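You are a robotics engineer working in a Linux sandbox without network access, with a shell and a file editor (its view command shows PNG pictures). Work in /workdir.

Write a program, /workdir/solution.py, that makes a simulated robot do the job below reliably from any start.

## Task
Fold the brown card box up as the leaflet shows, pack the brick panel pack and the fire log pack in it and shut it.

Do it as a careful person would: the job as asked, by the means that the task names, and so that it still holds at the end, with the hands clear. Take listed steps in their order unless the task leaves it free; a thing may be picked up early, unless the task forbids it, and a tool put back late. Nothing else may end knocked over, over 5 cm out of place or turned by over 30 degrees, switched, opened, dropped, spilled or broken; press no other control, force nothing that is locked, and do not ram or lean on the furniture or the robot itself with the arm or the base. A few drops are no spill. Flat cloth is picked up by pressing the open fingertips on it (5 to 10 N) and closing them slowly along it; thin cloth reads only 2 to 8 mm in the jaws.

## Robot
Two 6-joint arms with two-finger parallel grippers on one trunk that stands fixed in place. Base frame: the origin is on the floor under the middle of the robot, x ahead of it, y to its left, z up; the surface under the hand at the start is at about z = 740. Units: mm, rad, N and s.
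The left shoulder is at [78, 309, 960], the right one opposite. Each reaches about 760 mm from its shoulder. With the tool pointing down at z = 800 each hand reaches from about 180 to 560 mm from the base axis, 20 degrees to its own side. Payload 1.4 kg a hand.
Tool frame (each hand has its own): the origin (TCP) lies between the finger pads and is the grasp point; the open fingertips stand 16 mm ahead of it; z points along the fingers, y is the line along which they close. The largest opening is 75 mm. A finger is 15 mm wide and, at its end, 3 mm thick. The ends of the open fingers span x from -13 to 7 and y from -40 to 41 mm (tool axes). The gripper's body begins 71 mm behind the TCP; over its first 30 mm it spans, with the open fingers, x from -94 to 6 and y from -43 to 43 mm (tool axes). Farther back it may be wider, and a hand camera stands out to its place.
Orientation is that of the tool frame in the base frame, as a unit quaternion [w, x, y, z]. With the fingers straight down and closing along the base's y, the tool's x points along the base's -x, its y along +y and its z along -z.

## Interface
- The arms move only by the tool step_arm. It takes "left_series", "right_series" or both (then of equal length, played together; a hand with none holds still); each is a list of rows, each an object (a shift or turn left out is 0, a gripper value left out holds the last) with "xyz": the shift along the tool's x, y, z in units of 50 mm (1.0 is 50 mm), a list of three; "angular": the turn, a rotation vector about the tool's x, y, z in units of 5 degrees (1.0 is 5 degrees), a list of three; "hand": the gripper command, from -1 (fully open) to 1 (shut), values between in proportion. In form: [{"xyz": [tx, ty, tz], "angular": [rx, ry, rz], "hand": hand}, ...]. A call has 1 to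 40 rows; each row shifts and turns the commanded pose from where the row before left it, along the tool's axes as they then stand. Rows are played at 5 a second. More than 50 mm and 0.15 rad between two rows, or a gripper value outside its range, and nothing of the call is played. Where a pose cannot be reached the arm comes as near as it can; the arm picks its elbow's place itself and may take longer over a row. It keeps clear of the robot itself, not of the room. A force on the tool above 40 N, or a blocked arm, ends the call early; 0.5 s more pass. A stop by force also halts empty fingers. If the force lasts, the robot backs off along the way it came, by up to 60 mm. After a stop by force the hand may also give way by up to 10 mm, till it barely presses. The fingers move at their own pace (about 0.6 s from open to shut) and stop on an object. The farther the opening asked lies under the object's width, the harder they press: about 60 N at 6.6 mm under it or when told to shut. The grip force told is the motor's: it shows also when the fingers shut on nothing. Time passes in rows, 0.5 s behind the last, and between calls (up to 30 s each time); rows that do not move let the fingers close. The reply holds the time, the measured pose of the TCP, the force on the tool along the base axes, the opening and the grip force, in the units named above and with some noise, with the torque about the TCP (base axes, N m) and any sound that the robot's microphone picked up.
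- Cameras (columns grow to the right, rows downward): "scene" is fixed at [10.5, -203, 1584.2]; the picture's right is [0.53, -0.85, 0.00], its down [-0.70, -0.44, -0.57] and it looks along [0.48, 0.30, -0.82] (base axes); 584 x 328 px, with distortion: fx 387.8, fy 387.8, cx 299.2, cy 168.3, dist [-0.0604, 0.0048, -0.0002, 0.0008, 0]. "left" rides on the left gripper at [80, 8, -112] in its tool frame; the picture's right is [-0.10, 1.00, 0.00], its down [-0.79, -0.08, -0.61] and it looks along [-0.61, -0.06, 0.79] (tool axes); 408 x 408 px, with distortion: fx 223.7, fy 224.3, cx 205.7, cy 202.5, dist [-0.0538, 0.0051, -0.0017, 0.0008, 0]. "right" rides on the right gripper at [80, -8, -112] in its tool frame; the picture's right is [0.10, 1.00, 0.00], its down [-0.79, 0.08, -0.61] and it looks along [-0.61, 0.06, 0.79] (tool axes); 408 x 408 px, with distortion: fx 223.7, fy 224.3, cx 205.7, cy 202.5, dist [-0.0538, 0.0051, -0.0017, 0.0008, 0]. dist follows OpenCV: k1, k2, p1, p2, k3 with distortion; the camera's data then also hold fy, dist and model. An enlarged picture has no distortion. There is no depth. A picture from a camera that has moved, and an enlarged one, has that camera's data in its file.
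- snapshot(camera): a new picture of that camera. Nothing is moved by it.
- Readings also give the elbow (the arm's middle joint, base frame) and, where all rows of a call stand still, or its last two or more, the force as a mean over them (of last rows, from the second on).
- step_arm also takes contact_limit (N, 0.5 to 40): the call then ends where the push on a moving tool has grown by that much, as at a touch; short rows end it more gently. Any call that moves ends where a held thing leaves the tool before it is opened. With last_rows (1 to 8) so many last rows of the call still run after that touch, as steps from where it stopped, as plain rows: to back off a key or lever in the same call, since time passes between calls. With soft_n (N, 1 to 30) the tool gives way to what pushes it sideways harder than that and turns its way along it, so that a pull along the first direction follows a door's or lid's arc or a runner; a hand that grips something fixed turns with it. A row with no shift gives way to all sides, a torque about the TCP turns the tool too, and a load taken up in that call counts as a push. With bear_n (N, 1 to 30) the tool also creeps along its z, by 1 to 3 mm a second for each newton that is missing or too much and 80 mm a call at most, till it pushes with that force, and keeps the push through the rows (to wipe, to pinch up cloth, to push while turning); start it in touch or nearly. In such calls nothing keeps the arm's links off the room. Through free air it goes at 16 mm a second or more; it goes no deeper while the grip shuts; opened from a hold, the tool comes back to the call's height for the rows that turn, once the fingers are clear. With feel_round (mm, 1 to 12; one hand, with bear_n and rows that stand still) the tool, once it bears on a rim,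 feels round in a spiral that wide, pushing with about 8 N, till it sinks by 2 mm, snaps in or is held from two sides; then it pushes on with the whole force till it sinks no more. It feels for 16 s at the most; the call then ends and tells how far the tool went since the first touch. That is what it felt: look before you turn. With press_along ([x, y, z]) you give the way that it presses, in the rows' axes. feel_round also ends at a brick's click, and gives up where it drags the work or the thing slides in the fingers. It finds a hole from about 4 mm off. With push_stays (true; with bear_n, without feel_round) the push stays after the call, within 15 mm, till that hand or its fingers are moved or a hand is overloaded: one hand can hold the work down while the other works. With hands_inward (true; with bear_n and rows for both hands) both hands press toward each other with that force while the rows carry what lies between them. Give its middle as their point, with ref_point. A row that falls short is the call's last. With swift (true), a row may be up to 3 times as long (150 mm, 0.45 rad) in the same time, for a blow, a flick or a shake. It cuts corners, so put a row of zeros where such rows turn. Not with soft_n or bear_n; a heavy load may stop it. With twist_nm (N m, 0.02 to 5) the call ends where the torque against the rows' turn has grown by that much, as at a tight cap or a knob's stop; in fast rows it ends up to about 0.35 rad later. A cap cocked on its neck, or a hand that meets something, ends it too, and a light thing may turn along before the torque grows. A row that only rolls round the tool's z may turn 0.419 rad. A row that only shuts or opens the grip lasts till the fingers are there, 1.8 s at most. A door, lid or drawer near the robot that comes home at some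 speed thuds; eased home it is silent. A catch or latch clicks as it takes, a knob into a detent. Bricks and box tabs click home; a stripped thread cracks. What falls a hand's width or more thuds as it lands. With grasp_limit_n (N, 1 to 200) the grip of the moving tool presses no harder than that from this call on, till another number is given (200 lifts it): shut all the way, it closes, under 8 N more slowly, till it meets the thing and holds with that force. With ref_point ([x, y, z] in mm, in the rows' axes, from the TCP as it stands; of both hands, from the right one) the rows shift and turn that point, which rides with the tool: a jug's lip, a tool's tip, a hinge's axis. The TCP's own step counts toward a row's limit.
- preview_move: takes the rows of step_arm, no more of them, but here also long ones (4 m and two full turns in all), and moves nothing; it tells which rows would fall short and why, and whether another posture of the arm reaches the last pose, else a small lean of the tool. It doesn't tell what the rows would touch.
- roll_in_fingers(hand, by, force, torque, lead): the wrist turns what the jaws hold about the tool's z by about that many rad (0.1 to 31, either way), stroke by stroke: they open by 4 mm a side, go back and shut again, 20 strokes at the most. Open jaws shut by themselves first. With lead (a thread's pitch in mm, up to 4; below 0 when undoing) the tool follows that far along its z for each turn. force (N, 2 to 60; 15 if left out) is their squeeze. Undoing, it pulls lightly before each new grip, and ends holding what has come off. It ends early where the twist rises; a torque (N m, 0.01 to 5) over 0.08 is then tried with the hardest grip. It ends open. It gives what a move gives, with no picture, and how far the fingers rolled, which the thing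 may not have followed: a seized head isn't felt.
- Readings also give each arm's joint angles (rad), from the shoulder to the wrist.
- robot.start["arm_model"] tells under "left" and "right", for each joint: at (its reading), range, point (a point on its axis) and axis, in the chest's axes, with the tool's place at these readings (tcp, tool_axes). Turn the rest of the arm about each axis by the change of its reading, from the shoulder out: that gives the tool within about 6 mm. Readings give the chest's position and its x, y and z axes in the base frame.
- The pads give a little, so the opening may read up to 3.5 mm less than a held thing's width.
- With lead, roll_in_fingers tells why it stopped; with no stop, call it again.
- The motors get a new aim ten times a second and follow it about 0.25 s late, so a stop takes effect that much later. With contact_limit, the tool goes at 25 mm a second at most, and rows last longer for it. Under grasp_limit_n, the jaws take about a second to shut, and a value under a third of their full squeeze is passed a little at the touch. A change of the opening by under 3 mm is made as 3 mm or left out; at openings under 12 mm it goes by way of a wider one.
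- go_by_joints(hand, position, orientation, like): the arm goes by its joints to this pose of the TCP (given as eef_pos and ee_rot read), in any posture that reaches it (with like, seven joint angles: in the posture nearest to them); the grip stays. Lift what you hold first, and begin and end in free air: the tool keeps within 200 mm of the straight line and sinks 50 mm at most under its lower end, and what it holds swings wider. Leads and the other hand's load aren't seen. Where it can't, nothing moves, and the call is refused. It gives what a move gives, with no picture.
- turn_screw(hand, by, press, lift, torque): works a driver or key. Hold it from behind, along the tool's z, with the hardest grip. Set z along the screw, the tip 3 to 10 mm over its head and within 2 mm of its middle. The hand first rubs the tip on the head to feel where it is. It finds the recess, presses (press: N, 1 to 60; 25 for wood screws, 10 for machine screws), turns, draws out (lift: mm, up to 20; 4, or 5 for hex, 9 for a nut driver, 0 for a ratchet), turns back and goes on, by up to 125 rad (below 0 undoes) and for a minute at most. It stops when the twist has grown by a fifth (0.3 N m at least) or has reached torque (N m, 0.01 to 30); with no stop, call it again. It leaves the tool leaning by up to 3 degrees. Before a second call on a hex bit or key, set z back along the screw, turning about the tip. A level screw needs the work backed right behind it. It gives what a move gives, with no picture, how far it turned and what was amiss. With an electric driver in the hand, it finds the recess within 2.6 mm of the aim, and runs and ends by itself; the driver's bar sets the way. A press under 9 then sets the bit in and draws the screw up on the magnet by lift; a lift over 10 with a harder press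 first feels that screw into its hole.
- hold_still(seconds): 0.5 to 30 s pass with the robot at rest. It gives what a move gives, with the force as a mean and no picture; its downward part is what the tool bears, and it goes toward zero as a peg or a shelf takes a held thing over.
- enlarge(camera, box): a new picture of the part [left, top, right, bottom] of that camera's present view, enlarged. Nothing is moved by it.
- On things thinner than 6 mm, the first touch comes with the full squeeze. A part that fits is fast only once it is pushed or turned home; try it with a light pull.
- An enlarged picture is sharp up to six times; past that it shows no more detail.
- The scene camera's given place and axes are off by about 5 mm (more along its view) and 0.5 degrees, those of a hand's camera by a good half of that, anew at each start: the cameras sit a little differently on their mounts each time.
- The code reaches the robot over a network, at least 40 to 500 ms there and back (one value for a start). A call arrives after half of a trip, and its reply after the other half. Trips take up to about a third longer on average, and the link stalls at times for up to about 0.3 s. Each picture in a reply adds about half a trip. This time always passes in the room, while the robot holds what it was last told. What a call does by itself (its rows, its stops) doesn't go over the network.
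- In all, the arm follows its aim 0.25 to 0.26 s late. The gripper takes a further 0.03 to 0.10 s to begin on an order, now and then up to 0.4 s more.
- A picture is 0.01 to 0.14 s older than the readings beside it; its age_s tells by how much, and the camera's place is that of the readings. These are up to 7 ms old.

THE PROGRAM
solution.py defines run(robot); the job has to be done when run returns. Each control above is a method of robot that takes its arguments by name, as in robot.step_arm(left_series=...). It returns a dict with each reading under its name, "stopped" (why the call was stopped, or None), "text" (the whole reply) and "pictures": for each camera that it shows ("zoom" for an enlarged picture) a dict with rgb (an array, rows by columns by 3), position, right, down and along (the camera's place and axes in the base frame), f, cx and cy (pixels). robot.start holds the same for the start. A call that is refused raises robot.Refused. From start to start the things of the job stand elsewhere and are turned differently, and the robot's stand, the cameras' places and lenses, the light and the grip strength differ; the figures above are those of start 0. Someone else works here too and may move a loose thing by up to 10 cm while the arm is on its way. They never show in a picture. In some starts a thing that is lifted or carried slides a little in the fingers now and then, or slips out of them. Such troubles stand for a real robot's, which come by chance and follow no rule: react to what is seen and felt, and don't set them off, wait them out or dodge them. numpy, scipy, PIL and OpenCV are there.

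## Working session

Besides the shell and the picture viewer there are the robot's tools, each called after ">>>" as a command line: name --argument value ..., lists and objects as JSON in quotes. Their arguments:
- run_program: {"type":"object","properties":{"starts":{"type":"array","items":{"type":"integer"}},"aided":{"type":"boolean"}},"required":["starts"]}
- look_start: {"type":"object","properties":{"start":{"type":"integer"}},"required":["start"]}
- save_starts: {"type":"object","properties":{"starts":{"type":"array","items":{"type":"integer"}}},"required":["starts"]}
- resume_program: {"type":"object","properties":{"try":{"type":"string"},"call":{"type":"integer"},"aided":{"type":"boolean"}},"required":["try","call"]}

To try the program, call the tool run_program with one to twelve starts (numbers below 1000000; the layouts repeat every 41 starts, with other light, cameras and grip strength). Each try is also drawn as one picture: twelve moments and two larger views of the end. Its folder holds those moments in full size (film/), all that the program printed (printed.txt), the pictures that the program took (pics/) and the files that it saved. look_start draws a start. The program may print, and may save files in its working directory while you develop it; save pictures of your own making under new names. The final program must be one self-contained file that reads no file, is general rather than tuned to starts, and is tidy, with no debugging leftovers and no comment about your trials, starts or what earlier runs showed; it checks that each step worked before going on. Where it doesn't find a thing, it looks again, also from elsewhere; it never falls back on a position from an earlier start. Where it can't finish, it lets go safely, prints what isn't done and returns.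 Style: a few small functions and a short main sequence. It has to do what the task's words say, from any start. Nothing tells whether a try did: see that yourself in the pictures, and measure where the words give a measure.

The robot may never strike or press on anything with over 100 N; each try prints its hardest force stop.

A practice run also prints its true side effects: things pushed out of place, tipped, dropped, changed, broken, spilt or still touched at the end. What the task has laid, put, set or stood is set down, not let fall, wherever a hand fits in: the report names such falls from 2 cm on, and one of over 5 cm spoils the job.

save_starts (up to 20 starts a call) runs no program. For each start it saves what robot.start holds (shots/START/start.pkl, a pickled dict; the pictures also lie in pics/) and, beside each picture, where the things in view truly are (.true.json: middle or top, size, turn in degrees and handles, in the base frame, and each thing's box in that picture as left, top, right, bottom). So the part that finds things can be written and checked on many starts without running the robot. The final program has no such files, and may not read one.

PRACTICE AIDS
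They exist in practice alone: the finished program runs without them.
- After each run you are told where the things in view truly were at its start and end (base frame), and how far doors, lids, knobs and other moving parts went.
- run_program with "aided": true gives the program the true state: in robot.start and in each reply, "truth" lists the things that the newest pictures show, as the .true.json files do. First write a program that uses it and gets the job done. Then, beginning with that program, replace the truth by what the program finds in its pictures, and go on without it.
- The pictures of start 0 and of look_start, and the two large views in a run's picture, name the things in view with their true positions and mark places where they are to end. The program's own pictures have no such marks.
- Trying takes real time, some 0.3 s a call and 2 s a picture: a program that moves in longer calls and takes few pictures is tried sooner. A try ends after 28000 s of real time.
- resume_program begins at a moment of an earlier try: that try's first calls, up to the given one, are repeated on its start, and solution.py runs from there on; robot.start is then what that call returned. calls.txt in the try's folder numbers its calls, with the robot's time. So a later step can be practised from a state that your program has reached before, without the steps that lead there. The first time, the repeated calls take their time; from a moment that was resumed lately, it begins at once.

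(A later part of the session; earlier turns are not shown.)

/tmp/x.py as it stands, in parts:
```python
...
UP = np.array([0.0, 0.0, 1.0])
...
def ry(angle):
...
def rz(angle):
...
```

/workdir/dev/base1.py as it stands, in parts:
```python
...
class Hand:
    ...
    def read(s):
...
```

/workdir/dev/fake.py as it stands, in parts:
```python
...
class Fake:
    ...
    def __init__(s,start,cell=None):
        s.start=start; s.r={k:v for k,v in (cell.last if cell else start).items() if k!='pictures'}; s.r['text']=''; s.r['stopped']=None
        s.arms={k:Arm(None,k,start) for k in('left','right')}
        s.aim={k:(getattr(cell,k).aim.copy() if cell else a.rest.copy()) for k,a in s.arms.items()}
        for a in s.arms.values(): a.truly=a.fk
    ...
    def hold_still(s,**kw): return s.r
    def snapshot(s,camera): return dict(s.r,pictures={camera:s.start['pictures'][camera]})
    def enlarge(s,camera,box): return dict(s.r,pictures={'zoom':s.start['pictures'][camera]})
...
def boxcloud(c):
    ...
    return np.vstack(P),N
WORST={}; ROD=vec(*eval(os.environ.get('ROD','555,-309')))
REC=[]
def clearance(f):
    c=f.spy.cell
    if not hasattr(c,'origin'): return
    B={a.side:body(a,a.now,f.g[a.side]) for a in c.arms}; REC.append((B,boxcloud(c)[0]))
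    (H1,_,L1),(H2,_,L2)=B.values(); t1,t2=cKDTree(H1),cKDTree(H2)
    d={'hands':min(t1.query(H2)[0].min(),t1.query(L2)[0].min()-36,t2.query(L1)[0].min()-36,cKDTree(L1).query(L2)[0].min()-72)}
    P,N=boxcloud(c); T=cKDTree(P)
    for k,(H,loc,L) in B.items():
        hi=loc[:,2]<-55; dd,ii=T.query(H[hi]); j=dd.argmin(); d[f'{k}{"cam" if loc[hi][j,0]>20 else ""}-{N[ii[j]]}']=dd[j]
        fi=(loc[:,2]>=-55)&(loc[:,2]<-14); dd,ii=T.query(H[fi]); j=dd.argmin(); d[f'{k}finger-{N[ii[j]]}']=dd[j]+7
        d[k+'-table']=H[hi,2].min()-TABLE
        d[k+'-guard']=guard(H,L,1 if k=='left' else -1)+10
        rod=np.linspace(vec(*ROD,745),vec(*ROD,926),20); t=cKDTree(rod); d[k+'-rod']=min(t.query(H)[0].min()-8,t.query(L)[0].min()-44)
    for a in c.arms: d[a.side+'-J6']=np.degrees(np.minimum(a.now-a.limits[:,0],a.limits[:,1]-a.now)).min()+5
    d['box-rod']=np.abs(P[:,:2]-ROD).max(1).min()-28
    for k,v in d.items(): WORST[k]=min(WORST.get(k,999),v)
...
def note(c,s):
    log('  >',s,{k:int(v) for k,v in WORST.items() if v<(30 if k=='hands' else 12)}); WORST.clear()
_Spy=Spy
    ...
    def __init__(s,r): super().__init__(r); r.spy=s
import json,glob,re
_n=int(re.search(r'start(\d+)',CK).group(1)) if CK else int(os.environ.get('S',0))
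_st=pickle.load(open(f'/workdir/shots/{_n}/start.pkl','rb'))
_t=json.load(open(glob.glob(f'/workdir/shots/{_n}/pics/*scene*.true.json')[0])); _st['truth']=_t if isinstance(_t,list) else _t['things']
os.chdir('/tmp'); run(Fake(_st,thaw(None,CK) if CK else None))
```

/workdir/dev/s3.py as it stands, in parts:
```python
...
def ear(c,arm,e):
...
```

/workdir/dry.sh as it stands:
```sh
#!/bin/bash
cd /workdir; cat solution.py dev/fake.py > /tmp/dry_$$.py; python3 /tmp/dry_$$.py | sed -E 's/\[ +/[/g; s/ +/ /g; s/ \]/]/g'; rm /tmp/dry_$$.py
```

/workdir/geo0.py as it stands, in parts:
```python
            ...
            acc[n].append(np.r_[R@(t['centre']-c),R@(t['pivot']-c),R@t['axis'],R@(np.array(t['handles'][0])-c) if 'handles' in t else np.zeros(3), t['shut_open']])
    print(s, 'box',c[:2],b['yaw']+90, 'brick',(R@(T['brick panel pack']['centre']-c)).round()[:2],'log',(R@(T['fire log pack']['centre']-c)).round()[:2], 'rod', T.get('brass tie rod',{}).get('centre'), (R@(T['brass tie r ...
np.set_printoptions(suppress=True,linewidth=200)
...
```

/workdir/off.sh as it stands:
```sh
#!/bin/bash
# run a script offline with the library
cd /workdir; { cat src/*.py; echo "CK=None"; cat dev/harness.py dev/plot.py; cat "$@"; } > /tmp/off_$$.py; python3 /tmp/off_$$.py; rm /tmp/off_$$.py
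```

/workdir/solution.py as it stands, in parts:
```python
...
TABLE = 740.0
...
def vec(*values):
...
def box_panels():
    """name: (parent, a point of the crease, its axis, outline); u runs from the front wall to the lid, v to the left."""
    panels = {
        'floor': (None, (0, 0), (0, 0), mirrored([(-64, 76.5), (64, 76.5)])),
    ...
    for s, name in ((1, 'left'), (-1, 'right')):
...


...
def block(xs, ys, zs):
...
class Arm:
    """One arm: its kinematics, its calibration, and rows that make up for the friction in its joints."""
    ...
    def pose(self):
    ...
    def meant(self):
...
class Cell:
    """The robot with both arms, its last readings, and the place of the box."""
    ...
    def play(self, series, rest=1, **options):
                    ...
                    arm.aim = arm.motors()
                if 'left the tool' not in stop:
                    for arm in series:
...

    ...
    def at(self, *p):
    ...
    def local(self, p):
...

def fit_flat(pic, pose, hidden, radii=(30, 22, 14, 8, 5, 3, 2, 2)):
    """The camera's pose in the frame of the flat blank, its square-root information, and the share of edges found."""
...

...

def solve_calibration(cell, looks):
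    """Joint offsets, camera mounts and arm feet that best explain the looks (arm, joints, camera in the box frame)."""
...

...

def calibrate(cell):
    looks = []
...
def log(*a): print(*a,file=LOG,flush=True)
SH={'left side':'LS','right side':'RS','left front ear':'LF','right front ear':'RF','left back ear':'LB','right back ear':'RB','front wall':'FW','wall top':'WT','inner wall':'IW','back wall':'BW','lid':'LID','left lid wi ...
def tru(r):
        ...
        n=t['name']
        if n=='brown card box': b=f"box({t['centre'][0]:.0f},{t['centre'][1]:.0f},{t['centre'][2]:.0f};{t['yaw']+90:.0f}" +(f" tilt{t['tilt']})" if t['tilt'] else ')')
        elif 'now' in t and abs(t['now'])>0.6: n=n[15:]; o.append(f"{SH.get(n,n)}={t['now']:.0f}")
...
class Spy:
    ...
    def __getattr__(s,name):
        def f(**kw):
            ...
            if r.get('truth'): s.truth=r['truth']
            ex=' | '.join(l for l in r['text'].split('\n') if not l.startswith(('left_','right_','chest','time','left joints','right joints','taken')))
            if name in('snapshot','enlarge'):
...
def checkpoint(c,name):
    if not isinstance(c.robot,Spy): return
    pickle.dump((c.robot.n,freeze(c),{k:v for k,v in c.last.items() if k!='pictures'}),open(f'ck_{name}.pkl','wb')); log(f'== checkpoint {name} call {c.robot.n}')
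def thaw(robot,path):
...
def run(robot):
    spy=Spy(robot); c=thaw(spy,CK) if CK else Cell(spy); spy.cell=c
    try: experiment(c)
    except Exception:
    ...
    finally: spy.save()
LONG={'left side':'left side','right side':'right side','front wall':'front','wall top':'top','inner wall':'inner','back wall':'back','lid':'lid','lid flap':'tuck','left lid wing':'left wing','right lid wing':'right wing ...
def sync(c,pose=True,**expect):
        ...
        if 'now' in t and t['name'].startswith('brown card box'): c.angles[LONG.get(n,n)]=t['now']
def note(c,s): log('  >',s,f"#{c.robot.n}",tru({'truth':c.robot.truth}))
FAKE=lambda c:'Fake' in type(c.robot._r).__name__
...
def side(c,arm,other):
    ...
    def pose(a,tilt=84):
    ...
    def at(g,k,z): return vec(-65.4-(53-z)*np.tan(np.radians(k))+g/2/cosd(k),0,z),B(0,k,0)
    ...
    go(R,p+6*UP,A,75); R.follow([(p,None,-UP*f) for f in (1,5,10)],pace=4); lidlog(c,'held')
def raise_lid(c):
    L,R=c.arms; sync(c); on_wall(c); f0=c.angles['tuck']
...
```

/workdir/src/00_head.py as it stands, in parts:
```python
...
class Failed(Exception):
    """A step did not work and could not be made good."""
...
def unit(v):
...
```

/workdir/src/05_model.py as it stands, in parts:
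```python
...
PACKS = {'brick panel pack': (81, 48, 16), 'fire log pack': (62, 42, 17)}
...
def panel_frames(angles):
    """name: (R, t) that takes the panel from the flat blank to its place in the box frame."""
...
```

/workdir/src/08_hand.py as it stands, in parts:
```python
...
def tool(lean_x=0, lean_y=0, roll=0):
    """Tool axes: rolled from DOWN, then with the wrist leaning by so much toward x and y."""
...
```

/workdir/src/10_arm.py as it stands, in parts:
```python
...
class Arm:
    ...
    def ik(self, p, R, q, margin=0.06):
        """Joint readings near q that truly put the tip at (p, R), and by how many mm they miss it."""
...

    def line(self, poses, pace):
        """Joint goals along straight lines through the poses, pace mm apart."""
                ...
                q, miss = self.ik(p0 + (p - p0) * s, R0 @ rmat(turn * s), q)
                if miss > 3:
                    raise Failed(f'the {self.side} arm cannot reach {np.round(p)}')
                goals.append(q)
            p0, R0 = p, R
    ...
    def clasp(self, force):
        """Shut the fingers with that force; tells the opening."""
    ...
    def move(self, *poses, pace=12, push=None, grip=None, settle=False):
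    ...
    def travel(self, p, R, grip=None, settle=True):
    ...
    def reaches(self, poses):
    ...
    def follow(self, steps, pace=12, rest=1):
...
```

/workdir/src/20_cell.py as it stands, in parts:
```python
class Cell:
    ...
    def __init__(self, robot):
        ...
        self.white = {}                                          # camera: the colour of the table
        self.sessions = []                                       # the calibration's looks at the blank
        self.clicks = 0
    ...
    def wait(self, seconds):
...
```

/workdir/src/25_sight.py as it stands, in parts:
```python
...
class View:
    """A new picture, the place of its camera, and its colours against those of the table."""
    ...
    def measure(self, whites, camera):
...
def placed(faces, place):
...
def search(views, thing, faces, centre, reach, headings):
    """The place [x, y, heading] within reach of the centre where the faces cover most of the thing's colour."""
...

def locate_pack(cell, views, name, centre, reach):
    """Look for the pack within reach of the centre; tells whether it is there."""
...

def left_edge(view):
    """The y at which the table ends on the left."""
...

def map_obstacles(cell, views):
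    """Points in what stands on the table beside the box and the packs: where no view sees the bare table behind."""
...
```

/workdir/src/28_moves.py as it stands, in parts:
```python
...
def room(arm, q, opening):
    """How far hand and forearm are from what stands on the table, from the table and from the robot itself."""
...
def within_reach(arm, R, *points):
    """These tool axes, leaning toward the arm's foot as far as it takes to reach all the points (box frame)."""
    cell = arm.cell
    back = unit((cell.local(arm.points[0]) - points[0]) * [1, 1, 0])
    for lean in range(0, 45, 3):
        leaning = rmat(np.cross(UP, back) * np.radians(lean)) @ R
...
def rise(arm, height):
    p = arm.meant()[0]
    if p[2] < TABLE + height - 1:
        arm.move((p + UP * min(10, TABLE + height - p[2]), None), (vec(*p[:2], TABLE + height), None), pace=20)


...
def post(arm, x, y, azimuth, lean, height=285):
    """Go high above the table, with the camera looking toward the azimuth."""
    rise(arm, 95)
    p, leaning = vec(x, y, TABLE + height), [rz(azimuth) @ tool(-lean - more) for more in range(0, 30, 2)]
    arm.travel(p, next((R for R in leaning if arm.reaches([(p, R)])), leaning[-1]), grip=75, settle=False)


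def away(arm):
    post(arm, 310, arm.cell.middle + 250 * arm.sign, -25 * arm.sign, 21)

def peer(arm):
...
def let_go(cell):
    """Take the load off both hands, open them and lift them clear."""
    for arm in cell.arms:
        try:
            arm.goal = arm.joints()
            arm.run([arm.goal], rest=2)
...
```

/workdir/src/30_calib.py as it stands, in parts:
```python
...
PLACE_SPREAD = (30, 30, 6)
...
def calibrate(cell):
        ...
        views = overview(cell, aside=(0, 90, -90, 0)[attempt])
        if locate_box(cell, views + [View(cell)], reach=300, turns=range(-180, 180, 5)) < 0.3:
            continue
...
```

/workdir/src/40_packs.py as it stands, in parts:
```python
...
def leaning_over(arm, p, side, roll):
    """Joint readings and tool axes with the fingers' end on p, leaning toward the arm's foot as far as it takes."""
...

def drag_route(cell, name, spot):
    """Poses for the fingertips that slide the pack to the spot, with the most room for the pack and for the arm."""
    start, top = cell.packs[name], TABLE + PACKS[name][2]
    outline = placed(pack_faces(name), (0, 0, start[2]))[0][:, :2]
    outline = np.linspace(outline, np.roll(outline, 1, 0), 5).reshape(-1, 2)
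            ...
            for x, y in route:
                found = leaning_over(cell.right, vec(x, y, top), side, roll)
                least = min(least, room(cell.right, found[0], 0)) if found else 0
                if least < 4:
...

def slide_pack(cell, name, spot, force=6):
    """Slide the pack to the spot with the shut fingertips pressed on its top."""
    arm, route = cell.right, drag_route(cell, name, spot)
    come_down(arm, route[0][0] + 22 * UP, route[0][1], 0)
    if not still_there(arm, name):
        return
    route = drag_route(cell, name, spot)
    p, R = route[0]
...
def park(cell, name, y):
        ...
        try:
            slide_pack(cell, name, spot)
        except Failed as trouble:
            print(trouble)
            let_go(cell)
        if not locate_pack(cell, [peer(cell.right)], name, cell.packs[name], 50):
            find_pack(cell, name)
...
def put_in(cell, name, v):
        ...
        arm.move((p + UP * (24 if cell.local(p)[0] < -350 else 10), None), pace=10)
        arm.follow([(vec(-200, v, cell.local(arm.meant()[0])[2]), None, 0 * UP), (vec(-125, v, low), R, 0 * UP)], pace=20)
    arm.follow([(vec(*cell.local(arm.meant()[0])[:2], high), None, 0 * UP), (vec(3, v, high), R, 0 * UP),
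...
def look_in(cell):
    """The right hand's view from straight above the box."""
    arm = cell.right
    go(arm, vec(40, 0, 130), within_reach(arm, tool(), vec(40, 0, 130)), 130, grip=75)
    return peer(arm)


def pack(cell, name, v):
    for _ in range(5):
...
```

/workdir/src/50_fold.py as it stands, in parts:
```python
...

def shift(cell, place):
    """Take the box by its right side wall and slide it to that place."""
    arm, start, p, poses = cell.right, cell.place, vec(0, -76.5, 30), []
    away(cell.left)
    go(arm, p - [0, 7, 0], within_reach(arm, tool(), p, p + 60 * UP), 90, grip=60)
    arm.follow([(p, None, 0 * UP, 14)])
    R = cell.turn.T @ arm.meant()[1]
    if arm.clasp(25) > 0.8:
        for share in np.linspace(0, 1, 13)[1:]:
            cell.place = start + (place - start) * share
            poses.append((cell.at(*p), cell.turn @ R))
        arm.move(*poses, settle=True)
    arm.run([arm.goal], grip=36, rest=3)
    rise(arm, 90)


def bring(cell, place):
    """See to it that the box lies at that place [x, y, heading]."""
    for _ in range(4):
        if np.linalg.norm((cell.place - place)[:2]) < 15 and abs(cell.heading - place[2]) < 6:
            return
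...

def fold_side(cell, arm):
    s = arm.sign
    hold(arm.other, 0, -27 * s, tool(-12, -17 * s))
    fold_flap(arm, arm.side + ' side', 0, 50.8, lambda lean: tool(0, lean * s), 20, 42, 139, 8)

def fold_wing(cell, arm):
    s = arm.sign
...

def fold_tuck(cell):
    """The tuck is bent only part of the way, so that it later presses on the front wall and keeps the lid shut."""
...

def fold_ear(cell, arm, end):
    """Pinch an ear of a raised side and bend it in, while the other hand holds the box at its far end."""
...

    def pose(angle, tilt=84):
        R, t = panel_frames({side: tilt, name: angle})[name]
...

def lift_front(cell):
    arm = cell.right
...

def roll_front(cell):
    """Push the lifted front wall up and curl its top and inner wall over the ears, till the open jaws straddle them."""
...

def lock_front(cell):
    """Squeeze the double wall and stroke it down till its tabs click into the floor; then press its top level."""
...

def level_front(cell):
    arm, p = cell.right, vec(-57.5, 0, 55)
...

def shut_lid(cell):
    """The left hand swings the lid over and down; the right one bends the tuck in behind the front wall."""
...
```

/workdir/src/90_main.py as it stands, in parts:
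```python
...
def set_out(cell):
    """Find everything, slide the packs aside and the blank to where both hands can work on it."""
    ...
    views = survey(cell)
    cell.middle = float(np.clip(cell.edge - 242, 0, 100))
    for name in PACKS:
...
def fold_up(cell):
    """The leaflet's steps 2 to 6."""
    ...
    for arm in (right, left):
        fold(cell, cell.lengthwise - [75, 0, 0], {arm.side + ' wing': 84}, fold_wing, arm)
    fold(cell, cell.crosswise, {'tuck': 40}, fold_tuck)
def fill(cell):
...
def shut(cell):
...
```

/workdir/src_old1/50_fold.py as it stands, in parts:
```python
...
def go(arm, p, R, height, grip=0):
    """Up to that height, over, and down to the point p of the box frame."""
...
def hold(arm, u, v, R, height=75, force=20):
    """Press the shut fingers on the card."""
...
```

```bash
cd /workdir && df -h . | tail -1; nproc; wc -l src/*.py; cp dev/harness.py dev/harness_old.py; cp dev/fake.py dev/fake_old.py
cat > dev/harness.py <<'E'
import pickle, os, sys, time, copy
np.set_printoptions(suppress=True, precision=1, linewidth=220)
LOG=open('log.txt','w') if '/runs/' in os.getcwd() else sys.stdout
def log(*a): print(*a,file=LOG,flush=True)
_print=print
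def print(*a,**k):
    if 'file' in k: return _print(*a,**k)
    log('!!',*a)
    if LOG is not sys.stdout: _print(*[str(x)[:150] for x in a])
LONG={'front wall':'front','wall top':'top','inner wall':'inner','back wall':'back','lid flap':'tuck','left lid wing':'left wing','right lid wing':'right wing'}
def short(n): return ''.join(w[0] for w in n.split()).upper() if ' ' in n else n
def true_state(T):
    b=T.get('brown card box'); ang={LONG.get(n[15:],n[15:]):t['now'] for n,t in T.items() if n.startswith('brown card box ') and 'now' in t}
    return b and vec(*b['centre'][:2],(b['yaw']+90+180)%360-180),ang,{n:vec(*T[n]['centre'][:2],T[n]['yaw']) for n in PACKS if n in T}
def tru(T):
    p,ang,_=true_state(T)
    if p is None: return ''
    t=T['brown card box']['tilt']
    return f"box({p[0]:.0f},{p[1]:.0f};{p[2]:.0f}{' tilt%s'%t if t else ''}) "+' '.join(f'{short(n)}={a:.0f}' for n,a in sorted(ang.items()) if abs(a)>0.6)
class Spy:
    def __init__(s,robot): s._r=robot; s.start=robot.start; s.Refused=robot.Refused; s.n=0; s.cell=None; s.T={}; s.take(robot.start); s.calls=open('moves.txt','w') if LOG is not sys.stdout else None
    def take(s,r): s.T.update({t['name']:t for t in r.get('truth') or []})
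    def __getattr__(s,name):
        def f(**kw):
            r=getattr(s._r,name)(**kw); s.n+=1; c=s.cell; s.take(r)
            ex=' | '.join(l for l in r['text'].split('\n') if not l.startswith(('left_','right_','chest','time','left joints','right joints','taken')))
            if name not in('snapshot','enlarge') and c is not None and s.calls:
                c.last=r; fr=sys._getframe(1); names=[]
                while fr: names.append(fr.f_code.co_name); fr=fr.f_back
                names=[n for n in names[:names.index('experiment')] if n not in('play','run','g','follow','move','fold','fold_up')]
                o=f"#{s.n} {r['time']:.0f}s {'<'.join(names[:3])}"
                for a in c.arms:
                    if a.side+'_series' in kw:
                        p,R=a.pose(); o+=f" {a.side[0].upper()}{c.local(p)} e{(p-a.meant()[0])@c.turn} w{r[a.side+'_gripper_width']}"
                o=re.sub(r' +',' ',o).replace('[ ','[').replace(' ]',']')
                _print(o,tru(s.T),*[f"{n[0]}{s.T[n]['centre']}{s.T[n]['yaw']:.0f}/{s.T[n]['tilt']}" for n in PACKS if n in s.T and set(names)&{'park','pack'}],ex,file=s.calls,flush=True)
                if (ex or r['stopped']) and 'left the tool' not in ex: log(' ',o,ex[:200])
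            return r
        return f
def freeze(c):
    d={k:v for k,v in c.__dict__.items() if k not in('robot','left','right','arms','last','sessions')}
    return d,[{k:v for k,v in a.__dict__.items() if k!='cell'} for a in c.arms]
def checkpoint(c,name):
    if FAKE(c): return
    pickle.dump((c.robot.n,freeze(c),{k:v for k,v in c.last.items() if k!='pictures'},c.robot.T),open(f'ck_{name}.pkl','wb')); log(f'== checkpoint {name} call {c.robot.n}',f"{c.last['time']:.0f}s")
def melt(state):
    d,arms=state; c=Cell.__new__(Cell); c.__dict__.update(copy.deepcopy(d)); c.sessions=[]; c.arms=[]
    for a in arms: A=Arm.__new__(Arm); A.__dict__.update(a); A.cell=c; c.arms.append(A)
    c.left,c.right=c.arms=tuple(c.arms)
    return c
def thaw(robot,path):
    n,state,last,T=pickle.load(open(path,'rb')); c=melt(state); c.robot=robot; c.last=last
    if robot is not None: robot.n=n; robot.T={**T,**robot.T}
    return c
FAKE=lambda c:'Fake' in type(c.robot._r).__name__
def note(c,s): log(' >',s,f"#{c.robot.n}",tru(c.robot.T))
def run(robot):
    spy=Spy(robot); c=thaw(spy,CK) if CK else Cell(spy); spy.cell=c
    try: experiment(c)
    except Exception:
        import traceback; log(traceback.format_exc()[-700:]); _print('FAILED',traceback.format_exc()[-120:])
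        if not FAKE(c): note(c,'end'); let_go(c)
# ---- vision records
NREC=[0]
def record(c,func,views,args):
    NREC[0]+=1; vs=[dict(side=v.arm and v.arm.side,joints=v.joints,pose=v.pose,hidden=np.packbits(v.hidden),pic=v.pic) for v in views]
    pickle.dump((func,vs,args,freeze(c),c.robot.T),open(f'v{NREC[0]:03d}_{func}.pkl','wb')); return f'v{NREC[0]}'
def load(path):
    func,vs,args,state,T=pickle.load(open(path,'rb')); c=melt(state); views=[]
    for d in vs:
        v=View.__new__(View); v.pic,v.pose,v.joints=d['pic'],d['pose'],d['joints']; v.arm=d['side'] and getattr(c,d['side'])
        h,w=v.pic['rgb'].shape[:2]; v.hidden=np.unpackbits(d['hidden'])[:h*w].reshape(h,w); v.measure(c.white,d['side'] or 'scene'); views.append(v)
    return c,views,args,T
REAL={n:globals()[n] for n in('locate_box','locate_pack','left_edge','map_obstacles','solve_calibration','fit_flat')}
def box_error(c,T,names):
    p,ang,_=true_state(T)
    if p is None: return f'{c.place} '+' '.join(f'{short(n)}={c.angles[n]:.0f}' for n in names)
    return f"d{np.r_[-c.local(vec(*p[:2],TABLE))[:2],c.heading-p[2]]} "+' '.join(f'{short(n)}={c.angles[n]:.0f}/{ang.get(n,-99):.0f}' for n in names)
def rod(c): return vec(*c.robot.T['brass tie rod']['centre'][:2])
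def locate_box(c,views,names=(),**kw):
    if FAKE(c):
        if not getattr(c,'found',0): c.place=true_state(c.robot.T)[0]; c.found=1
        return 1
    tag=record(c,'box',views,(list(names),kw)); r=REAL['locate_box'](c,views,names,**kw); log('   box',tag,f'{r:.2f}',box_error(c,c.robot.T,names))
    if 'box' in AID: c.place,ang,_=true_state(c.robot.T); c.angles.update(ang); return 1
    return r
def locate_pack(c,views,name,centre,reach):
    t=true_state(c.robot.T)[2].get(name)
    if FAKE(c): c.packs.setdefault(name,t); return True
    tag=record(c,'pack',views,(name,centre,reach)); r=REAL['locate_pack'](c,views,name,centre,reach); p=c.packs.get(name)
    log('   pack',tag,name[:4],r,f'{c.seen:.2f}',p if t is None or not r else f'{t} d{np.r_[p[:2]-t[:2],(p[2]-t[2]+90)%180-90]}')
    if 'pack' in AID and t is not None: c.packs[name]=t; return np.abs(t[:2]-centre[:2]).max()<=reach
    return r
def left_edge(view):
    c=view.arm.cell
    if FAKE(c): return rod(c)[1]+531
    tag=record(c,'edge',[view],()); r=REAL['left_edge'](view); log('   edge',tag,r); return r
def fake_obstacles(r):
    P=[block(np.arange(-25,26,5),np.arange(-25,26,5),range(5,45,10)),block((-8,0,8),(-8,0,8),range(5,190,10))]
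    for x,y in ((-23,-111),(41,-109),(105,-112),(98,2),(70,-271),(-22,-433)): P.append(block(np.arange(-16,17,8)+x,np.arange(-36,37,8)+y,range(5,70,10)))
    P.append(block(np.arange(-35,130,10),np.arange(-370,-170,10),(5,15)))
    return np.vstack(P)+vec(*r,TABLE)
def map_obstacles(c,views):
    if FAKE(c): return fake_obstacles(rod(c))
    tag=record(c,'map',views,()); r=REAL['map_obstacles'](c,views); log('   map',tag,len(r),'brass tie rod' in c.robot.T and rod(c))
    if 'map' in AID: c.edge=rod(c)[1]+531; c.middle=float(np.clip(c.edge-242,0,100)); return fake_obstacles(rod(c))
    return r
def fit_flat(c,view): return 1 if FAKE(c) else REAL['fit_flat'](c,view)
def solve_calibration(c,sessions):
    if FAKE(c): return 0
    global PLACE_SPREAD
    if 'box' in AID: PLACE_SPREAD=(0.3,0.3,0.3)
    tag=record(c,'calib',[v for v,_ in sessions[-1][1]],[(p,[(v.arm.side,v.joints,f) for v,f in l]) for p,l in sessions])
    r=REAL['solve_calibration'](c,sessions); log('   calib',tag,len(sessions[-1][1]),f'{r:.2f}',box_error(c,c.robot.T,())); return r
COUNT=[0]
def staged(f):
    def g(c,*a):
        COUNT[0]+=1
        if COUNT[0]<=getattr(c,'done',0): return
        if COUNT[0]>STOP: raise SystemError('stop')
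        f(c,*a); c.done=COUNT[0]; checkpoint(c,COUNT[0])
    return g
def noted(f):
    def g(c,*a,**k):
        try: return f(c,*a,**k)
        finally: note(getattr(c,'cell',c),f.__name__+' '+' '.join(getattr(x,'side',x) for x in a if isinstance(x,(str,Arm))))
    return g
for n in('set_out','fold','pack'): globals()[n]=staged(globals()[n])
for n in('lift','fold_side','fold_wing','fold_tuck','fold_ear','lift_front','roll_front','lock_front','level_front','raise_lid','shut_lid','drag','shift','slide_pack','put_in','calibrate','survey'): globals()[n]=noted(globals()[n])
def experiment(c):
    try:
        set_out(c); fold_up(c); fill(c); shut(c); note(c,'DONE')
    except SystemError: log('stopped')
E
python3 - <<'E'
s=open('/workdir/dev/fake.py').read()
s=s.replace("WORST={}; ROD=vec(*eval(os.environ.get('ROD','555,-309')))","""RODS={0:(555,-309),1:(455,-209),2:(555,-359),3:(505,-309),4:(505,-259),5:(555,-309),6:(505,-309),7:(505,-259),8:(555,-309),9:(455,-209),10:(555,-209),11:(555,-359),12:(505,-209),13:(555,-159),14:(555,-259),15:(505,-309),16:(505,-159),17:(605,-359),18:(505,-259),19:(455,-209)}
_n=int(re.search(r'start(\\d+)',CK).group(1)) if CK else int(os.environ.get('S',0))
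WORST={}; ROD=vec(*RODS[_n])""")
s=s.replace("REC.append((B,boxcloud(c)[0]))","os.environ.get('REC') and REC.append((B,boxcloud(c)[0]))")
s=s.replace("""    log('  >',s,{k:int(v) for k,v in WORST.items() if v<(30 if k=='hands' else 12)}); WORST.clear()""","""    w={k:int(v) for k,v in WORST.items() if v<(25 if k=='hands' else 4 if 'finger' in k else 10) and ('finger' not in k or os.environ.get('FING'))}; WORST.clear()
    if w or s.startswith('DONE'): log('  >',s,w)""")
s=s[:s.index("import json,glob,re")]+'''import json,glob
_st=pickle.load(open(f'/workdir/shots/{_n}/start.pkl','rb'))
_st['truth']=[t for f in glob.glob(f'/workdir/shots/{_n}/pics/*.true.json') for t in json.load(open(f))['things']]+[dict(name='brass tie rod',centre=[*ROD,836])]
Arm.clasp=(lambda old:lambda s,f:(old(s,f),{12:45}.get(f,3))[1])(Arm.clasp)
_put=put_in
def put_in(c,name,v): _put(c,name,v); c.packs[name]=np.r_[c.at(3,v,0)[:2],c.heading]
os.chdir('/tmp'); run(Fake(_st,thaw(None,CK) if CK else None))
'''
s=s.replace("    if not hasattr(c,'origin'): return\n","    if not getattr(c,'found',0) and not CK: return\n")
open('/workdir/dev/fake.py','w').write(s)
E
cat > mk.sh <<'E'
#!/bin/bash
# mk.sh "box pack map" STOP [run-prefix checkpoint] ; EXTRA=file adds dev code
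cd /workdir
CK=None
if [ -n "$3" ]; then D=$(ls -d /workdir/runs/$3* | tail -1); CK="'$D/ck_$4.pkl'"; echo "$(basename $D) $(grep "checkpoint $4 " $D/log.txt)"; fi
{ cat src/*.py; echo; echo "CK=$CK; AID='$1'; STOP=${2:-99}"; cat dev/harness.py $EXTRA; } > solution.py
python3 -m py_compile solution.py
E
sed -i 's/echo "CK=None"/echo; echo "CK=None; AID=str(); STOP=99"/' off.sh
export OMP_NUM_THREADS=1 OPENBLAS_NUM_THREADS=1; ./mk.sh "box pack map" 99 && time S=0 ./dry.sh
```

```text
/dev/vda        252G  1.9G   80G   3% /
2
   57 src/00_head.py
   71 src/05_model.py
   31 src/08_hand.py
  212 src/10_arm.py
   68 src/20_cell.py
  192 src/25_sight.py
   98 src/28_moves.py
  126 src/30_calib.py
  189 src/40_packs.py
  275 src/50_fold.py
   79 src/90_main.py
 1398 total
); c.done=COUNT[0]; checkpoint(c,COUNT[0])
 ~^^^^^^
 File "/tmp/dry_8957.py", line 1340, in set_out
 rise(arm, 270)
 ~~~~^^^^^^^^^^
 File "/tmp/dry_8957.py", line 667, in rise
 arm.move((p + UP * min(10, TABLE + height - p[2]), None), (vec(*p[:2], TABLE + height), None), pace=20)
 ~~~~~~~~^^^^^^^^^^^^^^^^^^^^^^^^^^^^^^^^^^^^^^^^^^^^^^^^^^^^^^^^^^^^^^^^^^^^^^^^^^^^^^^^^^^^^^^^^^^^^^^
 File "/tmp/dry_8957.py", line 330, in move
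 self.run(self.line(poses, pace), push, grip)
 ~~~~~~~~~^^^^^^^^^^^^^
 File "/tmp/dry_8957.py", line 255, in line
 raise Failed(f'the {self.side} arm cannot reach {np.round(p)}')
Failed: the left arm cannot reach [353. 482. 1010.]

FAILED raise Failed(f'the {self.side} arm cannot reach {np.round(p)}')
Failed: the left arm cannot reach [353. 482. 1010.]

real	0m0.824s
user	0m0.515s
sys	0m0.124s
```

```bash
cd /workdir && python3 - <<'E'
def sub(f,a,b):
    s=open('/workdir/src/'+f).read(); assert a in s,(f,a); open('/workdir/src/'+f,'w').write(s.replace(a,b))
sub('90_main.py','''    for arm in cell.arms:
        rise(arm, 270)
''','')
sub('10_arm.py','def line(self, poses, pace):','def line(self, poses, pace, tolerance=3):')
sub('10_arm.py','''                if miss > 3:
                    raise Failed(f'the {self.side} arm cannot reach {np.round(p)}')
                goals''','''                if miss > tolerance:
                    raise Failed(f'the {self.side} arm cannot reach {np.round(p)}')
                goals''')
sub('28_moves.py','''    p = arm.meant()[0]
    if p[2] < TABLE + height - 1:
        arm.move((p + UP * min(10, TABLE + height - p[2]), None), (vec(*p[:2], TABLE + height), None), pace=20)
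''','''    """Straight up to that height, or as nearly so as the arm can."""
    p = arm.meant()[0]
    if (left := TABLE + height - p[2]) > 1:
        arm.run(arm.line([(p + UP * min(10, left), None), (p + UP * left, None)], 20, tolerance=np.inf))
''')
E
cat > dev/sub.py <<'E'
def sub(f,a,b,n=1):
    p='/workdir/'+(f if '/' in f else 'src/'+f); s=open(p).read(); assert s.count(a)>=1,(f,a); assert n!=1 or s.count(a)==1,(f,a,s.count(a)); open(p,'w').write(s.replace(a,b))
E
sed -i 's#^cd /workdir; cat#cd /workdir; export OMP_NUM_THREADS=1 OPENBLAS_NUM_THREADS=1; cat#' dry.sh; sed -i 's#^cd /workdir; {#cd /workdir; export OMP_NUM_THREADS=1 OPENBLAS_NUM_THREADS=1; {#' off.sh
./mk.sh "box pack map" 99 && time S=0 ./dry.sh | cut -c1-250 | head -50
```

```text
 > calibrate {'hands': 19}
 > lift {'left-right back ear': 8}
 > lift_front {'left-right back ear': 8}
 > roll_front {'left-right back ear': 8}
 > put_in brick panel pack {'right-J6': 8}
 > shut_lid {'left-tuck': 0, 'left-right wing': 7}
 > DONE {}
real	1m11.960s
user	1m10.980s
sys	0m0.135s
```

```bash
cd /workdir && cat > drys.sh <<'E'
#!/bin/bash
cd /workdir; printf '%s\n' "$@" | xargs -P2 -I{} sh -c 'S={} ./dry.sh | grep -v "left-right back ear.: [6-9]}$" | cut -c1-200 | tail -14 > /tmp/dry_{}.txt'
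for s in "$@"; do echo "-- $s"; cat /tmp/dry_$s.txt; done
E
chmod +x drys.sh; time ./drys.sh 9 13 17 4 10 16
```

```text
-- 9
 File "/tmp/dry_9123.py", line 1367, in fold_up
 fold(cell, cell.lengthwise, {f'{arm.side} {end} ear': 60}, fold_ear, arm, end)
 ~~~~^^^^^^^^^^^^^^^^^^^^^^^^^^^^^^^^^^^^^^^^^^^^^^^^^^^^^^^^^^^^^^^^^^^^^^^^^^
 File "/tmp/dry_9123.py", line 1520, in g
 f(c,*a); c.done=COUNT[0]; checkpoint(c,COUNT[0])
 ~^^^^^^
 File "/tmp/dry_9123.py", line 1335, in fold
 raise Failed(f'the {" and ".join(least)} would not stay folded')
Failed: the right back ear would not stay folded

FAILED d
 raise Failed(f'the {" and ".join(least)} would not stay folded')
Failed: the right back ear would not stay folded

-- 13
 File "/tmp/dry_9127.py", line 1520, in g
 f(c,*a); c.done=COUNT[0]; checkpoint(c,COUNT[0])
 ~^^^^^^
 File "/tmp/dry_9127.py", line 1355, in set_out
 park(cell, name, y - aside)
 ~~~~^^^^^^^^^^^^^^^^^^^^^^^
 File "/tmp/dry_9127.py", line 982, in park
 raise Failed(f'the {name} could not be brought near')
Failed: the fire log pack could not be brought near

FAILED , in park
 raise Failed(f'the {name} could not be brought near')
Failed: the fire log pack could not be brought near

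-- 17
 > shut_lid {'left-tuck': 0, 'left-right wing': 7}
 > DONE {}
-- 4
 > calibrate {'right-J6': 8}
 > roll_front {'left-right back ear': 8, 'right-rod': 6}
 > put_in brick panel pack {'right-J6': 8}
 > shut_lid {'left-tuck': 0, 'left-right wing': 7}
 > DONE {}
-- 10
 File "/tmp/dry_9157.py", line 1367, in fold_up
 fold(cell, cell.lengthwise, {f'{arm.side} {end} ear': 60}, fold_ear, arm, end)
 ~~~~^^^^^^^^^^^^^^^^^^^^^^^^^^^^^^^^^^^^^^^^^^^^^^^^^^^^^^^^^^^^^^^^^^^^^^^^^^
 File "/tmp/dry_9157.py", line 1520, in g
 f(c,*a); c.done=COUNT[0]; checkpoint(c,COUNT[0])
 ~^^^^^^
 File "/tmp/dry_9157.py", line 1335, in fold
 raise Failed(f'the {" and ".join(least)} would not stay folded')
Failed: the right back ear would not stay folded

FAILED d
 raise Failed(f'the {" and ".join(least)} would not stay folded')
Failed: the right back ear would not stay folded

-- 16
 File "/tmp/dry_9166.py", line 1367, in fold_up
 fold(cell, cell.lengthwise, {f'{arm.side} {end} ear': 60}, fold_ear, arm, end)
 ~~~~^^^^^^^^^^^^^^^^^^^^^^^^^^^^^^^^^^^^^^^^^^^^^^^^^^^^^^^^^^^^^^^^^^^^^^^^^^
 File "/tmp/dry_9166.py", line 1520, in g
 f(c,*a); c.done=COUNT[0]; checkpoint(c,COUNT[0])
 ~^^^^^^
 File "/tmp/dry_9166.py", line 1335, in fold
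 raise Failed(f'the {" and ".join(least)} would not stay folded')
Failed: the right back ear would not stay folded

FAILED d
 raise Failed(f'the {" and ".join(least)} would not stay folded')
Failed: the right back ear would not stay folded

real	2m50.269s
user	5m27.158s
sys	0m0.782s
```

```bash
cd /workdir && cat > /tmp/l.py <<'E'
exec(open('/workdir/dev/fake.py').read().split('from scipy.spatial import cKDTree')[1].split('def boxcloud')[0])
st=pickle.load(open('/workdir/shots/13/start.pkl','rb'))
class Rb: start=st
c=Cell(Rb); L,R=c.arms
def pose(arm,e,angle,tilt=84,lean=8):
    s=arm.sign; side=arm.side+' side'; name=f"{arm.side} {'back' if e>0 else 'front'} ear"
    Rm, t = panel_frames({side: tilt, name: angle})[name]
    x, z = vec(-e, 0, 0), vec(0, -s, 0)
    return Rm @ vec(90 * e, 106 * s, 1.4) + t, ry(-lean * max(0, 1 - angle / 60) * (e > 0)) @ Rm @ np.c_[x, np.cross(z, x), z]
for place in ((385,0,0),(385,30,0),(385,50,0),(385,80,0),(370,80,0),(355,80,0),(385,100,0),(355,100,0),(340,100,0)):
    c.place=vec(*place); o=[]
    for arm in c.arms:
        for e in (1,-1):
            ok=[a for a in range(0,161,5) if arm.reaches([(c.at(*pose(arm,e,a)[0]),c.turn@pose(arm,e,a)[1])])]
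            ok2=[a for a in range(0,161,5) if arm.ik(c.at(*pose(arm,e,a)[0]),c.turn@pose(arm,e,a)[1],arm.rest)[1]<1]
            up=arm.ik(c.at(*pose(arm,e,0)[0][:2],75),c.turn@pose(arm,e,0 if e>0 else 35)[1],arm.rest)[1]
            o.append(f"{arm.side[0]}{e:+d} {ok[:1]}{ok[-1:]} {ok2[:1]}{ok2[-1:]} up{up:.0f}")
    print(place,*o,sep=' | ')
c.obstacles=fake_obstacles(vec(555,-159))
for p in ((728,72),(716,65),(700,55),(680,40)):
    for side,roll in ((0,0),(0,-45),(0,-90),(0,90)):
        f=leaning_over(R,vec(*p,757),side,roll); print(p,roll,f and (np.degrees(f[0]),round(np.degrees(np.arccos(-f[1][2,2]))),round(room(R,f[0],0))))
E
./off.sh /tmp/l.py
```

```text
!! (385, 0, 0) l+1 [0][145] [0][150] up0 l-1 [25][160] [20][160] up0 r+1 [0][145] [0][150] up0 r-1 [25][160] [20][160] up0
!! (385, 30, 0) l+1 [0][140] [0][145] up0 l-1 [30][160] [20][160] up0 r+1 [0][145] [0][150] up0 r-1 [20][160] [15][160] up0
!! (385, 50, 0) l+1 [0][140] [0][145] up0 l-1 [30][160] [25][160] up0 r+1 [0][150] [0][155] up0 r-1 [20][160] [15][160] up0
!! (385, 80, 0) l+1 [0][135] [0][140] up0 l-1 [35][160] [30][160] up0 r+1 [0][150] [0][155] up0 r-1 [15][160] [10][160] up0
!! (370, 80, 0) l+1 [0][135] [0][140] up0 l-1 [35][160] [30][160] up0 r+1 [0][150] [0][160] up0 r-1 [15][160] [10][160] up0
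!! (355, 80, 0) l+1 [0][135] [0][140] up0 l-1 [30][160] [25][160] up0 r+1 [0][155] [0][160] up0 r-1 [10][160] [5][160] up0
!! (385, 100, 0) l+1 [0][130] [0][135] up0 l-1 [40][160] [35][160] up0 r+1 [0][155] [0][160] up0 r-1 [15][160] [10][160] up0
!! (355, 100, 0) l+1 [0][135] [0][140] up0 l-1 [35][160] [30][160] up0 r+1 [0][155] [0][160] up0 r-1 [10][160] [5][160] up0
!! (340, 100, 0) l+1 [0][135] [0][140] up0 l-1 [30][160] [25][160] up0 r+1 [0][155] [0][160] up0 r-1 [10][160] [5][160] up0
!! (728, 72) 0 None
!! (728, 72) -45 None
!! (728, 72) -90 None
!! (728, 72) 90 None
!! (716, 65) 0 None
!! (716, 65) -45 None
!! (716, 65) -90 None
!! (716, 65) 90 None
!! (700, 55) 0 (array([ 29. ,  82.3,  41.6, -10. ,  90. ,   0. ]), 65, -29)
!! (700, 55) -45 (array([26. , 83.6, 38.8, -5.5, 87.3, 43.6]), 62, -12)
!! (700, 55) -90 (array([24.7, 84.4, 38.2,  0.4, 86.4, 87.6]), 56, 25)
!! (700, 55) 90 (array([ 33.4,  84.4,  38.2,   0.4,  93.6, -87.6]), 56, 18)
!! (680, 40) 0 (array([28.7, 77.2, 45.4, -0.6, 90. ,  0. ]), 57, -8)
!! (680, 40) -45 (array([25.7, 78.5, 43. ,  3.6, 87.5, 43.2]), 54, 9)
!! (680, 40) -90 (array([24.3, 78.8, 43.2,  9.1, 86.7, 87.1]), 48, 22)
!! (680, 40) 90 (array([ 33.1,  78.9,  43.2,   9.1,  93.3, -87. ]), 48, 17)
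```

```bash
cd /workdir && python3 - <<'E'
exec(open('/workdir/dev/sub.py').read())
f='40_packs.py'
sub(f,'def drag_route(cell, name, spot):','def drag_route(arm, name, spot):')
sub(f,'    start, top = cell.packs[name], TABLE + PACKS[name][2]\n','    cell = arm.cell\n    start, top = cell.packs[name], TABLE + PACKS[name][2]\n')
sub(f,'leaning_over(cell.right, vec(x, y, top), side, roll)','leaning_over(arm, vec(x, y, top), side, roll)')
sub(f,'room(cell.right, found[0], 0)','room(arm, found[0], 0)')
sub(f,'''def slide_pack(cell, name, spot, force=6):
    """Slide the pack to the spot with the shut fingertips pressed on its top."""
    arm, route = cell.right, drag_route(cell, name, spot)
''','''def slide_pack(arm, name, spot, force=6):
    """Slide the pack to the spot with the shut fingertips pressed on its top."""
    cell, route = arm.cell, drag_route(arm, name, spot)
    away(arm.other)
''')
sub(f,'route = drag_route(cell, name, spot)','route = drag_route(arm, name, spot)')
sub(f,'''        try:
            slide_pack(cell, name, spot)
''','''        arm = cell.right
        if not leaning_over(arm, vec(*place[:2], TABLE + 30), 0, -90):
            arm, spot = cell.left, place[:2] + 70 * unit(arm.points[0, :2] - place[:2])
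        try:
            slide_pack(arm, name, spot)
''')
sub(f,'[peer(cell.right)], name, cell.packs[name], 50)','[peer(arm)], name, cell.packs[name], 50)')
sub('28_moves.py','''    rise(arm, 95)
    p, leaning = vec(x, y, TABLE + height), [rz(azimuth) @ tool(-lean - more) for more in range(0, 30, 2)]
    arm.travel(''','''    p, leaning = vec(x, y, TABLE + height), [rz(azimuth) @ tool(-lean - more) for more in range(0, 30, 2)]
    if np.linalg.norm(arm.meant()[0] - p) < 1 and arm.grip == 75:
        return
    rise(arm, 95)
    arm.travel(''')
sub('dev/fake.py',"    if not getattr(c,'found',0) and not CK: return\n","    if not getattr(c,'found',0) and not CK or os.environ.get('QUICK'): return\n")
E
./mk.sh "box pack map" 99; QUICK=1 S=10 ./dry.sh | grep '!!' | sort | uniq -c | head -5;  QUICK=1 S=13 ./dry.sh | grep '!!' | sort | uniq -c | head -5
```

```text
      6 !! the right arm cannot reach [471. 16. 772.]
      6 !! the right arm cannot reach [473. 31. 772.]
```

```bash
cd /workdir && cat > /tmp/l.py <<'E'
st=pickle.load(open('/workdir/shots/13/start.pkl','rb'))
class Rb: start=st
c=Cell(Rb); L,R=c.arms
def pose(arm,e,angle,k,tilt=84):
    s=arm.sign; side=arm.side+' side'; name=f"{arm.side} {'back' if e>0 else 'front'} ear"
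    Rm, t = panel_frames({side: tilt, name: angle})[name]
    x, z = vec(-e, 0, 0), vec(0, -s, 0)
    return Rm @ vec(90 * e, 106 * s, 1.4) + t, Rm @ np.c_[x, np.cross(z, x), z]@ry(-k)
for place in ((385,0,0),(385,80,0),(370,80,0),(385,100,0),(370,100,0),(397,110,5),(382,110,5)):
    c.place=vec(*place); o=[]
    for k in (8,12,16):
      for arm in c.arms:
        ok=''.join('#' if arm.reaches([(c.at(*pose(arm,1,a,k)[0]),c.turn@pose(arm,1,a,k)[1])]) else '.' for a in range(0,161,10))
        o.append(f"{arm.side[0]}{k} {ok}")
    log(place,*o)
E
./off.sh /tmp/l.py
```

```text
(385, 0, 0) l8 ###############.. r8 ###############.. l12 ###############.. r12 ###############.. l16 ##############... r16 ##############...
(385, 80, 0) l8 ##############... r8 ################. l12 ##############... r12 ###############.. l16 #############.... r16 ###############..
(370, 80, 0) l8 ##############... r8 ################. l12 ##############... r12 ###############.. l16 #############.... r16 ###############..
(385, 100, 0) l8 #############.... r8 ################. l12 #############.... r12 ################. l16 #############.... r16 ###############..
(370, 100, 0) l8 ##############... r8 ################. l12 #############.... r12 ################. l16 #############.... r16 ###############..
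(397, 110, 5) l8 ##############... r8 ..........#####.. l12 ##############... r12 ###..##########.. l16 #############.... r16 ###############..
(382, 110, 5) l8 ##############... r8 .......########.. l12 ##############... r12 ###############.. l16 #############.... r16 ###############..
```

```bash
cd /workdir && python3 - <<'E'
exec(open('/workdir/dev/sub.py').read())
s=open('/workdir/src/50_fold.py').read()
old=s[s.index('    def pose(angle, tilt=84):'):s.index('def lift_front')]
new='''    def pose(lean, angle, tilt=84):
        R, t = panel_frames({side: tilt, name: angle})[name]
        x, z = vec(-e, 0, 0), vec(0, -s, 0)
        return R @ vec(90 * e, 106 * s, 1.4) + t, R @ np.c_[x, np.cross(z, x), z] @ ry(-lean)

    def reached(lean):
        return [a for a in range(0 if e > 0 else 30, 151, 5) if arm.reaches([(cell.at(*pose(lean, a)[0]), cell.turn @ pose(lean, a)[1])])]

    lean = max((8, 12, 16) if e > 0 else (0,), key=lambda lean: len(reached(lean)))
    first, last = max(min(reached(lean), default=0), cell.angles[name]), max(reached(lean), default=0)
    if e > 0:
        hold(arm.other, -103, -45 * s, tool(-17, -25 * s, 90 * s), 90, 12)
    else:
        hold(arm.other, 135, -25 * s, tool(-10, -20 * s, 30 * s), 90, 12)
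    go(arm, pose(lean, cell.angles[name], cell.angles[side])[0] + vec(0, 5 * s, 0), pose(lean, first)[1], 75, grip=60)
    arm.follow([(*pose(lean, first), 0 * UP, 10)], pace=8)
    if arm.clasp(20) > 0.8:
        arm.follow([(*pose(lean, a), 0 * UP) for a in np.linspace(first, last, 15)[1:]], pace=20)
        cell.wait(8)
        arm.follow([(*pose(lean, a, 86), 0 * UP) for a in np.linspace(last, last * 0.6, 5)[1:]], pace=20)
        cell.angles[name] = 0.645 * (last - 11)
    arm.run([arm.goal], grip=30, rest=2)
    rise(arm, 85)


'''
sub('50_fold.py',old,new)
sub('90_main.py','np.clip(cell.edge - 242, 0, 100)','np.clip(cell.edge - 260, 0, 75)')
sub('dev/harness.py','np.clip(c.edge-242,0,100)','np.clip(c.edge-260,0,75)')
sub('90_main.py',"cell.lengthwise - [75, 0, 0]","vec(310, np.clip(cell.edge - 242, 0, 100), 0)")
E
./mk.sh "box pack map" 99; ./drys.sh 9 13 10 16
```

```text
-- 9
 File "/tmp/dry_9289.py", line 1388, in fill
 pack(cell, name, 27 if name == 'brick panel pack' else -29)
 ~~~~^^^^^^^^^^^^^^^^^^^^^^^^^^^^^^^^^^^^^^^^^^^^^^^^^^^^^^^
 File "/tmp/dry_9289.py", line 1529, in g
 f(c,*a); c.done=COUNT[0]; checkpoint(c,COUNT[0])
 ~^^^^^^
 File "/tmp/dry_9289.py", line 1050, in pack
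 raise Failed(f'the {name} is not in the box')
Failed: the fire log pack is not in the box

FAILED 9.py", line 1050, in pack
 raise Failed(f'the {name} is not in the box')
Failed: the fire log pack is not in the box

-- 13
 > calibrate {'hands': 11}
 > calibrate {'right-J6': 8}
!! the right arm cannot reach [443. 7. 770.]
 > lift_front {'left-left back ear': 7}
!! the right arm cannot reach [436. 22. 770.]
 > put_in brick panel pack {'right-J6': 8}
 > shut_lid {'left-tuck': 0, 'left-right wing': 7}
 > DONE {}
-- 10
!! the right arm cannot reach [446. 9. 770.]
 > lift_front {'left-left back ear': 7}
!! the right arm cannot reach [443. 24. 770.]
 > put_in brick panel pack {'right-J6': 8}
 > shut_lid {'left-tuck': 0, 'left-right wing': 7}
 > DONE {}
-- 16
 > calibrate {'right-J6': 8}
!! the right arm cannot reach [443. 7. 770.]
 > lift_front {'left-left back ear': 7}
!! the right arm cannot reach [436. 22. 770.]
 > put_in fire log pack {'right-rod': 2}
 > put_in brick panel pack {'right-J6': 8}
 > shut_lid {'left-tuck': 0, 'left-right wing': 7}
 > DONE {}
```

```bash
cd /workdir && python3 - <<'E'
exec(open('/workdir/dev/sub.py').read())
s=open('/workdir/src/50_fold.py').read()
old=s[s.index('def shift('):s.index('def bring(')]
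new='''def shift(cell, place):
    """Take the box by its right side wall and slide it to that place."""
    arm, p, places = cell.right, vec(0, -76.5, 30), np.linspace(cell.place, place, 13)

    def poses(R, height=0):
        return [(placed([p + height * UP], at)[0], rz(at[2]) @ R) for at in places]

    leaning = [tool(-lean, -lean / 4) for lean in range(0, 40, 4)]
    R = next((R for R in leaning if arm.reaches(poses(R)) and arm.reaches(poses(R, 60)[::12])), leaning[-1])
    away(cell.left)
    go(arm, p - [0, 7, 0], R, 90, grip=60)
    arm.follow([(p, None, 0 * UP, 14)])
    if arm.clasp(25) > 0.8:
        arm.move(*poses(R), settle=True)
        cell.place = place
    arm.run([arm.goal], grip=36, rest=3)
    rise(arm, 90)


'''
sub('50_fold.py',old,new)
sub('28_moves.py','''    post(arm, 310, arm.cell.middle + 250 * arm.sign, -25 * arm.sign, 21)''','''    s = arm.sign
    post(arm, 310, s * (max(s * arm.cell.middle, s * arm.cell.origin[1] - 20) + 250), -25 * s, 21)''')
sub('40_packs.py','''(vec(-200, v, cell.local(arm.meant()[0])[2]), None, 0 * UP), (vec(-125, v, low), R, 0 * UP)''','''(vec(-200, 45, cell.local(arm.meant()[0])[2]), None, 0 * UP), (vec(-125, 35, low), R, 0 * UP)''')
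sub('dev/fake.py',"    if not getattr(c,'found',0) and not CK or os.environ.get('QUICK'): return\n","    if not getattr(c,'found',0) and not CK or os.environ.get('QUICK'): return\n    if 'shift' in [x.function for x in __import__('inspect').stack(0)] and f.g['right']<5: return\n")
E
./mk.sh "box pack map" 99; QUICK=1 S=9 ./dry.sh | grep '!!' | sort | uniq -c | head -5
```

```text
      5 !! the right arm cannot reach [325. -380. 940.]
```

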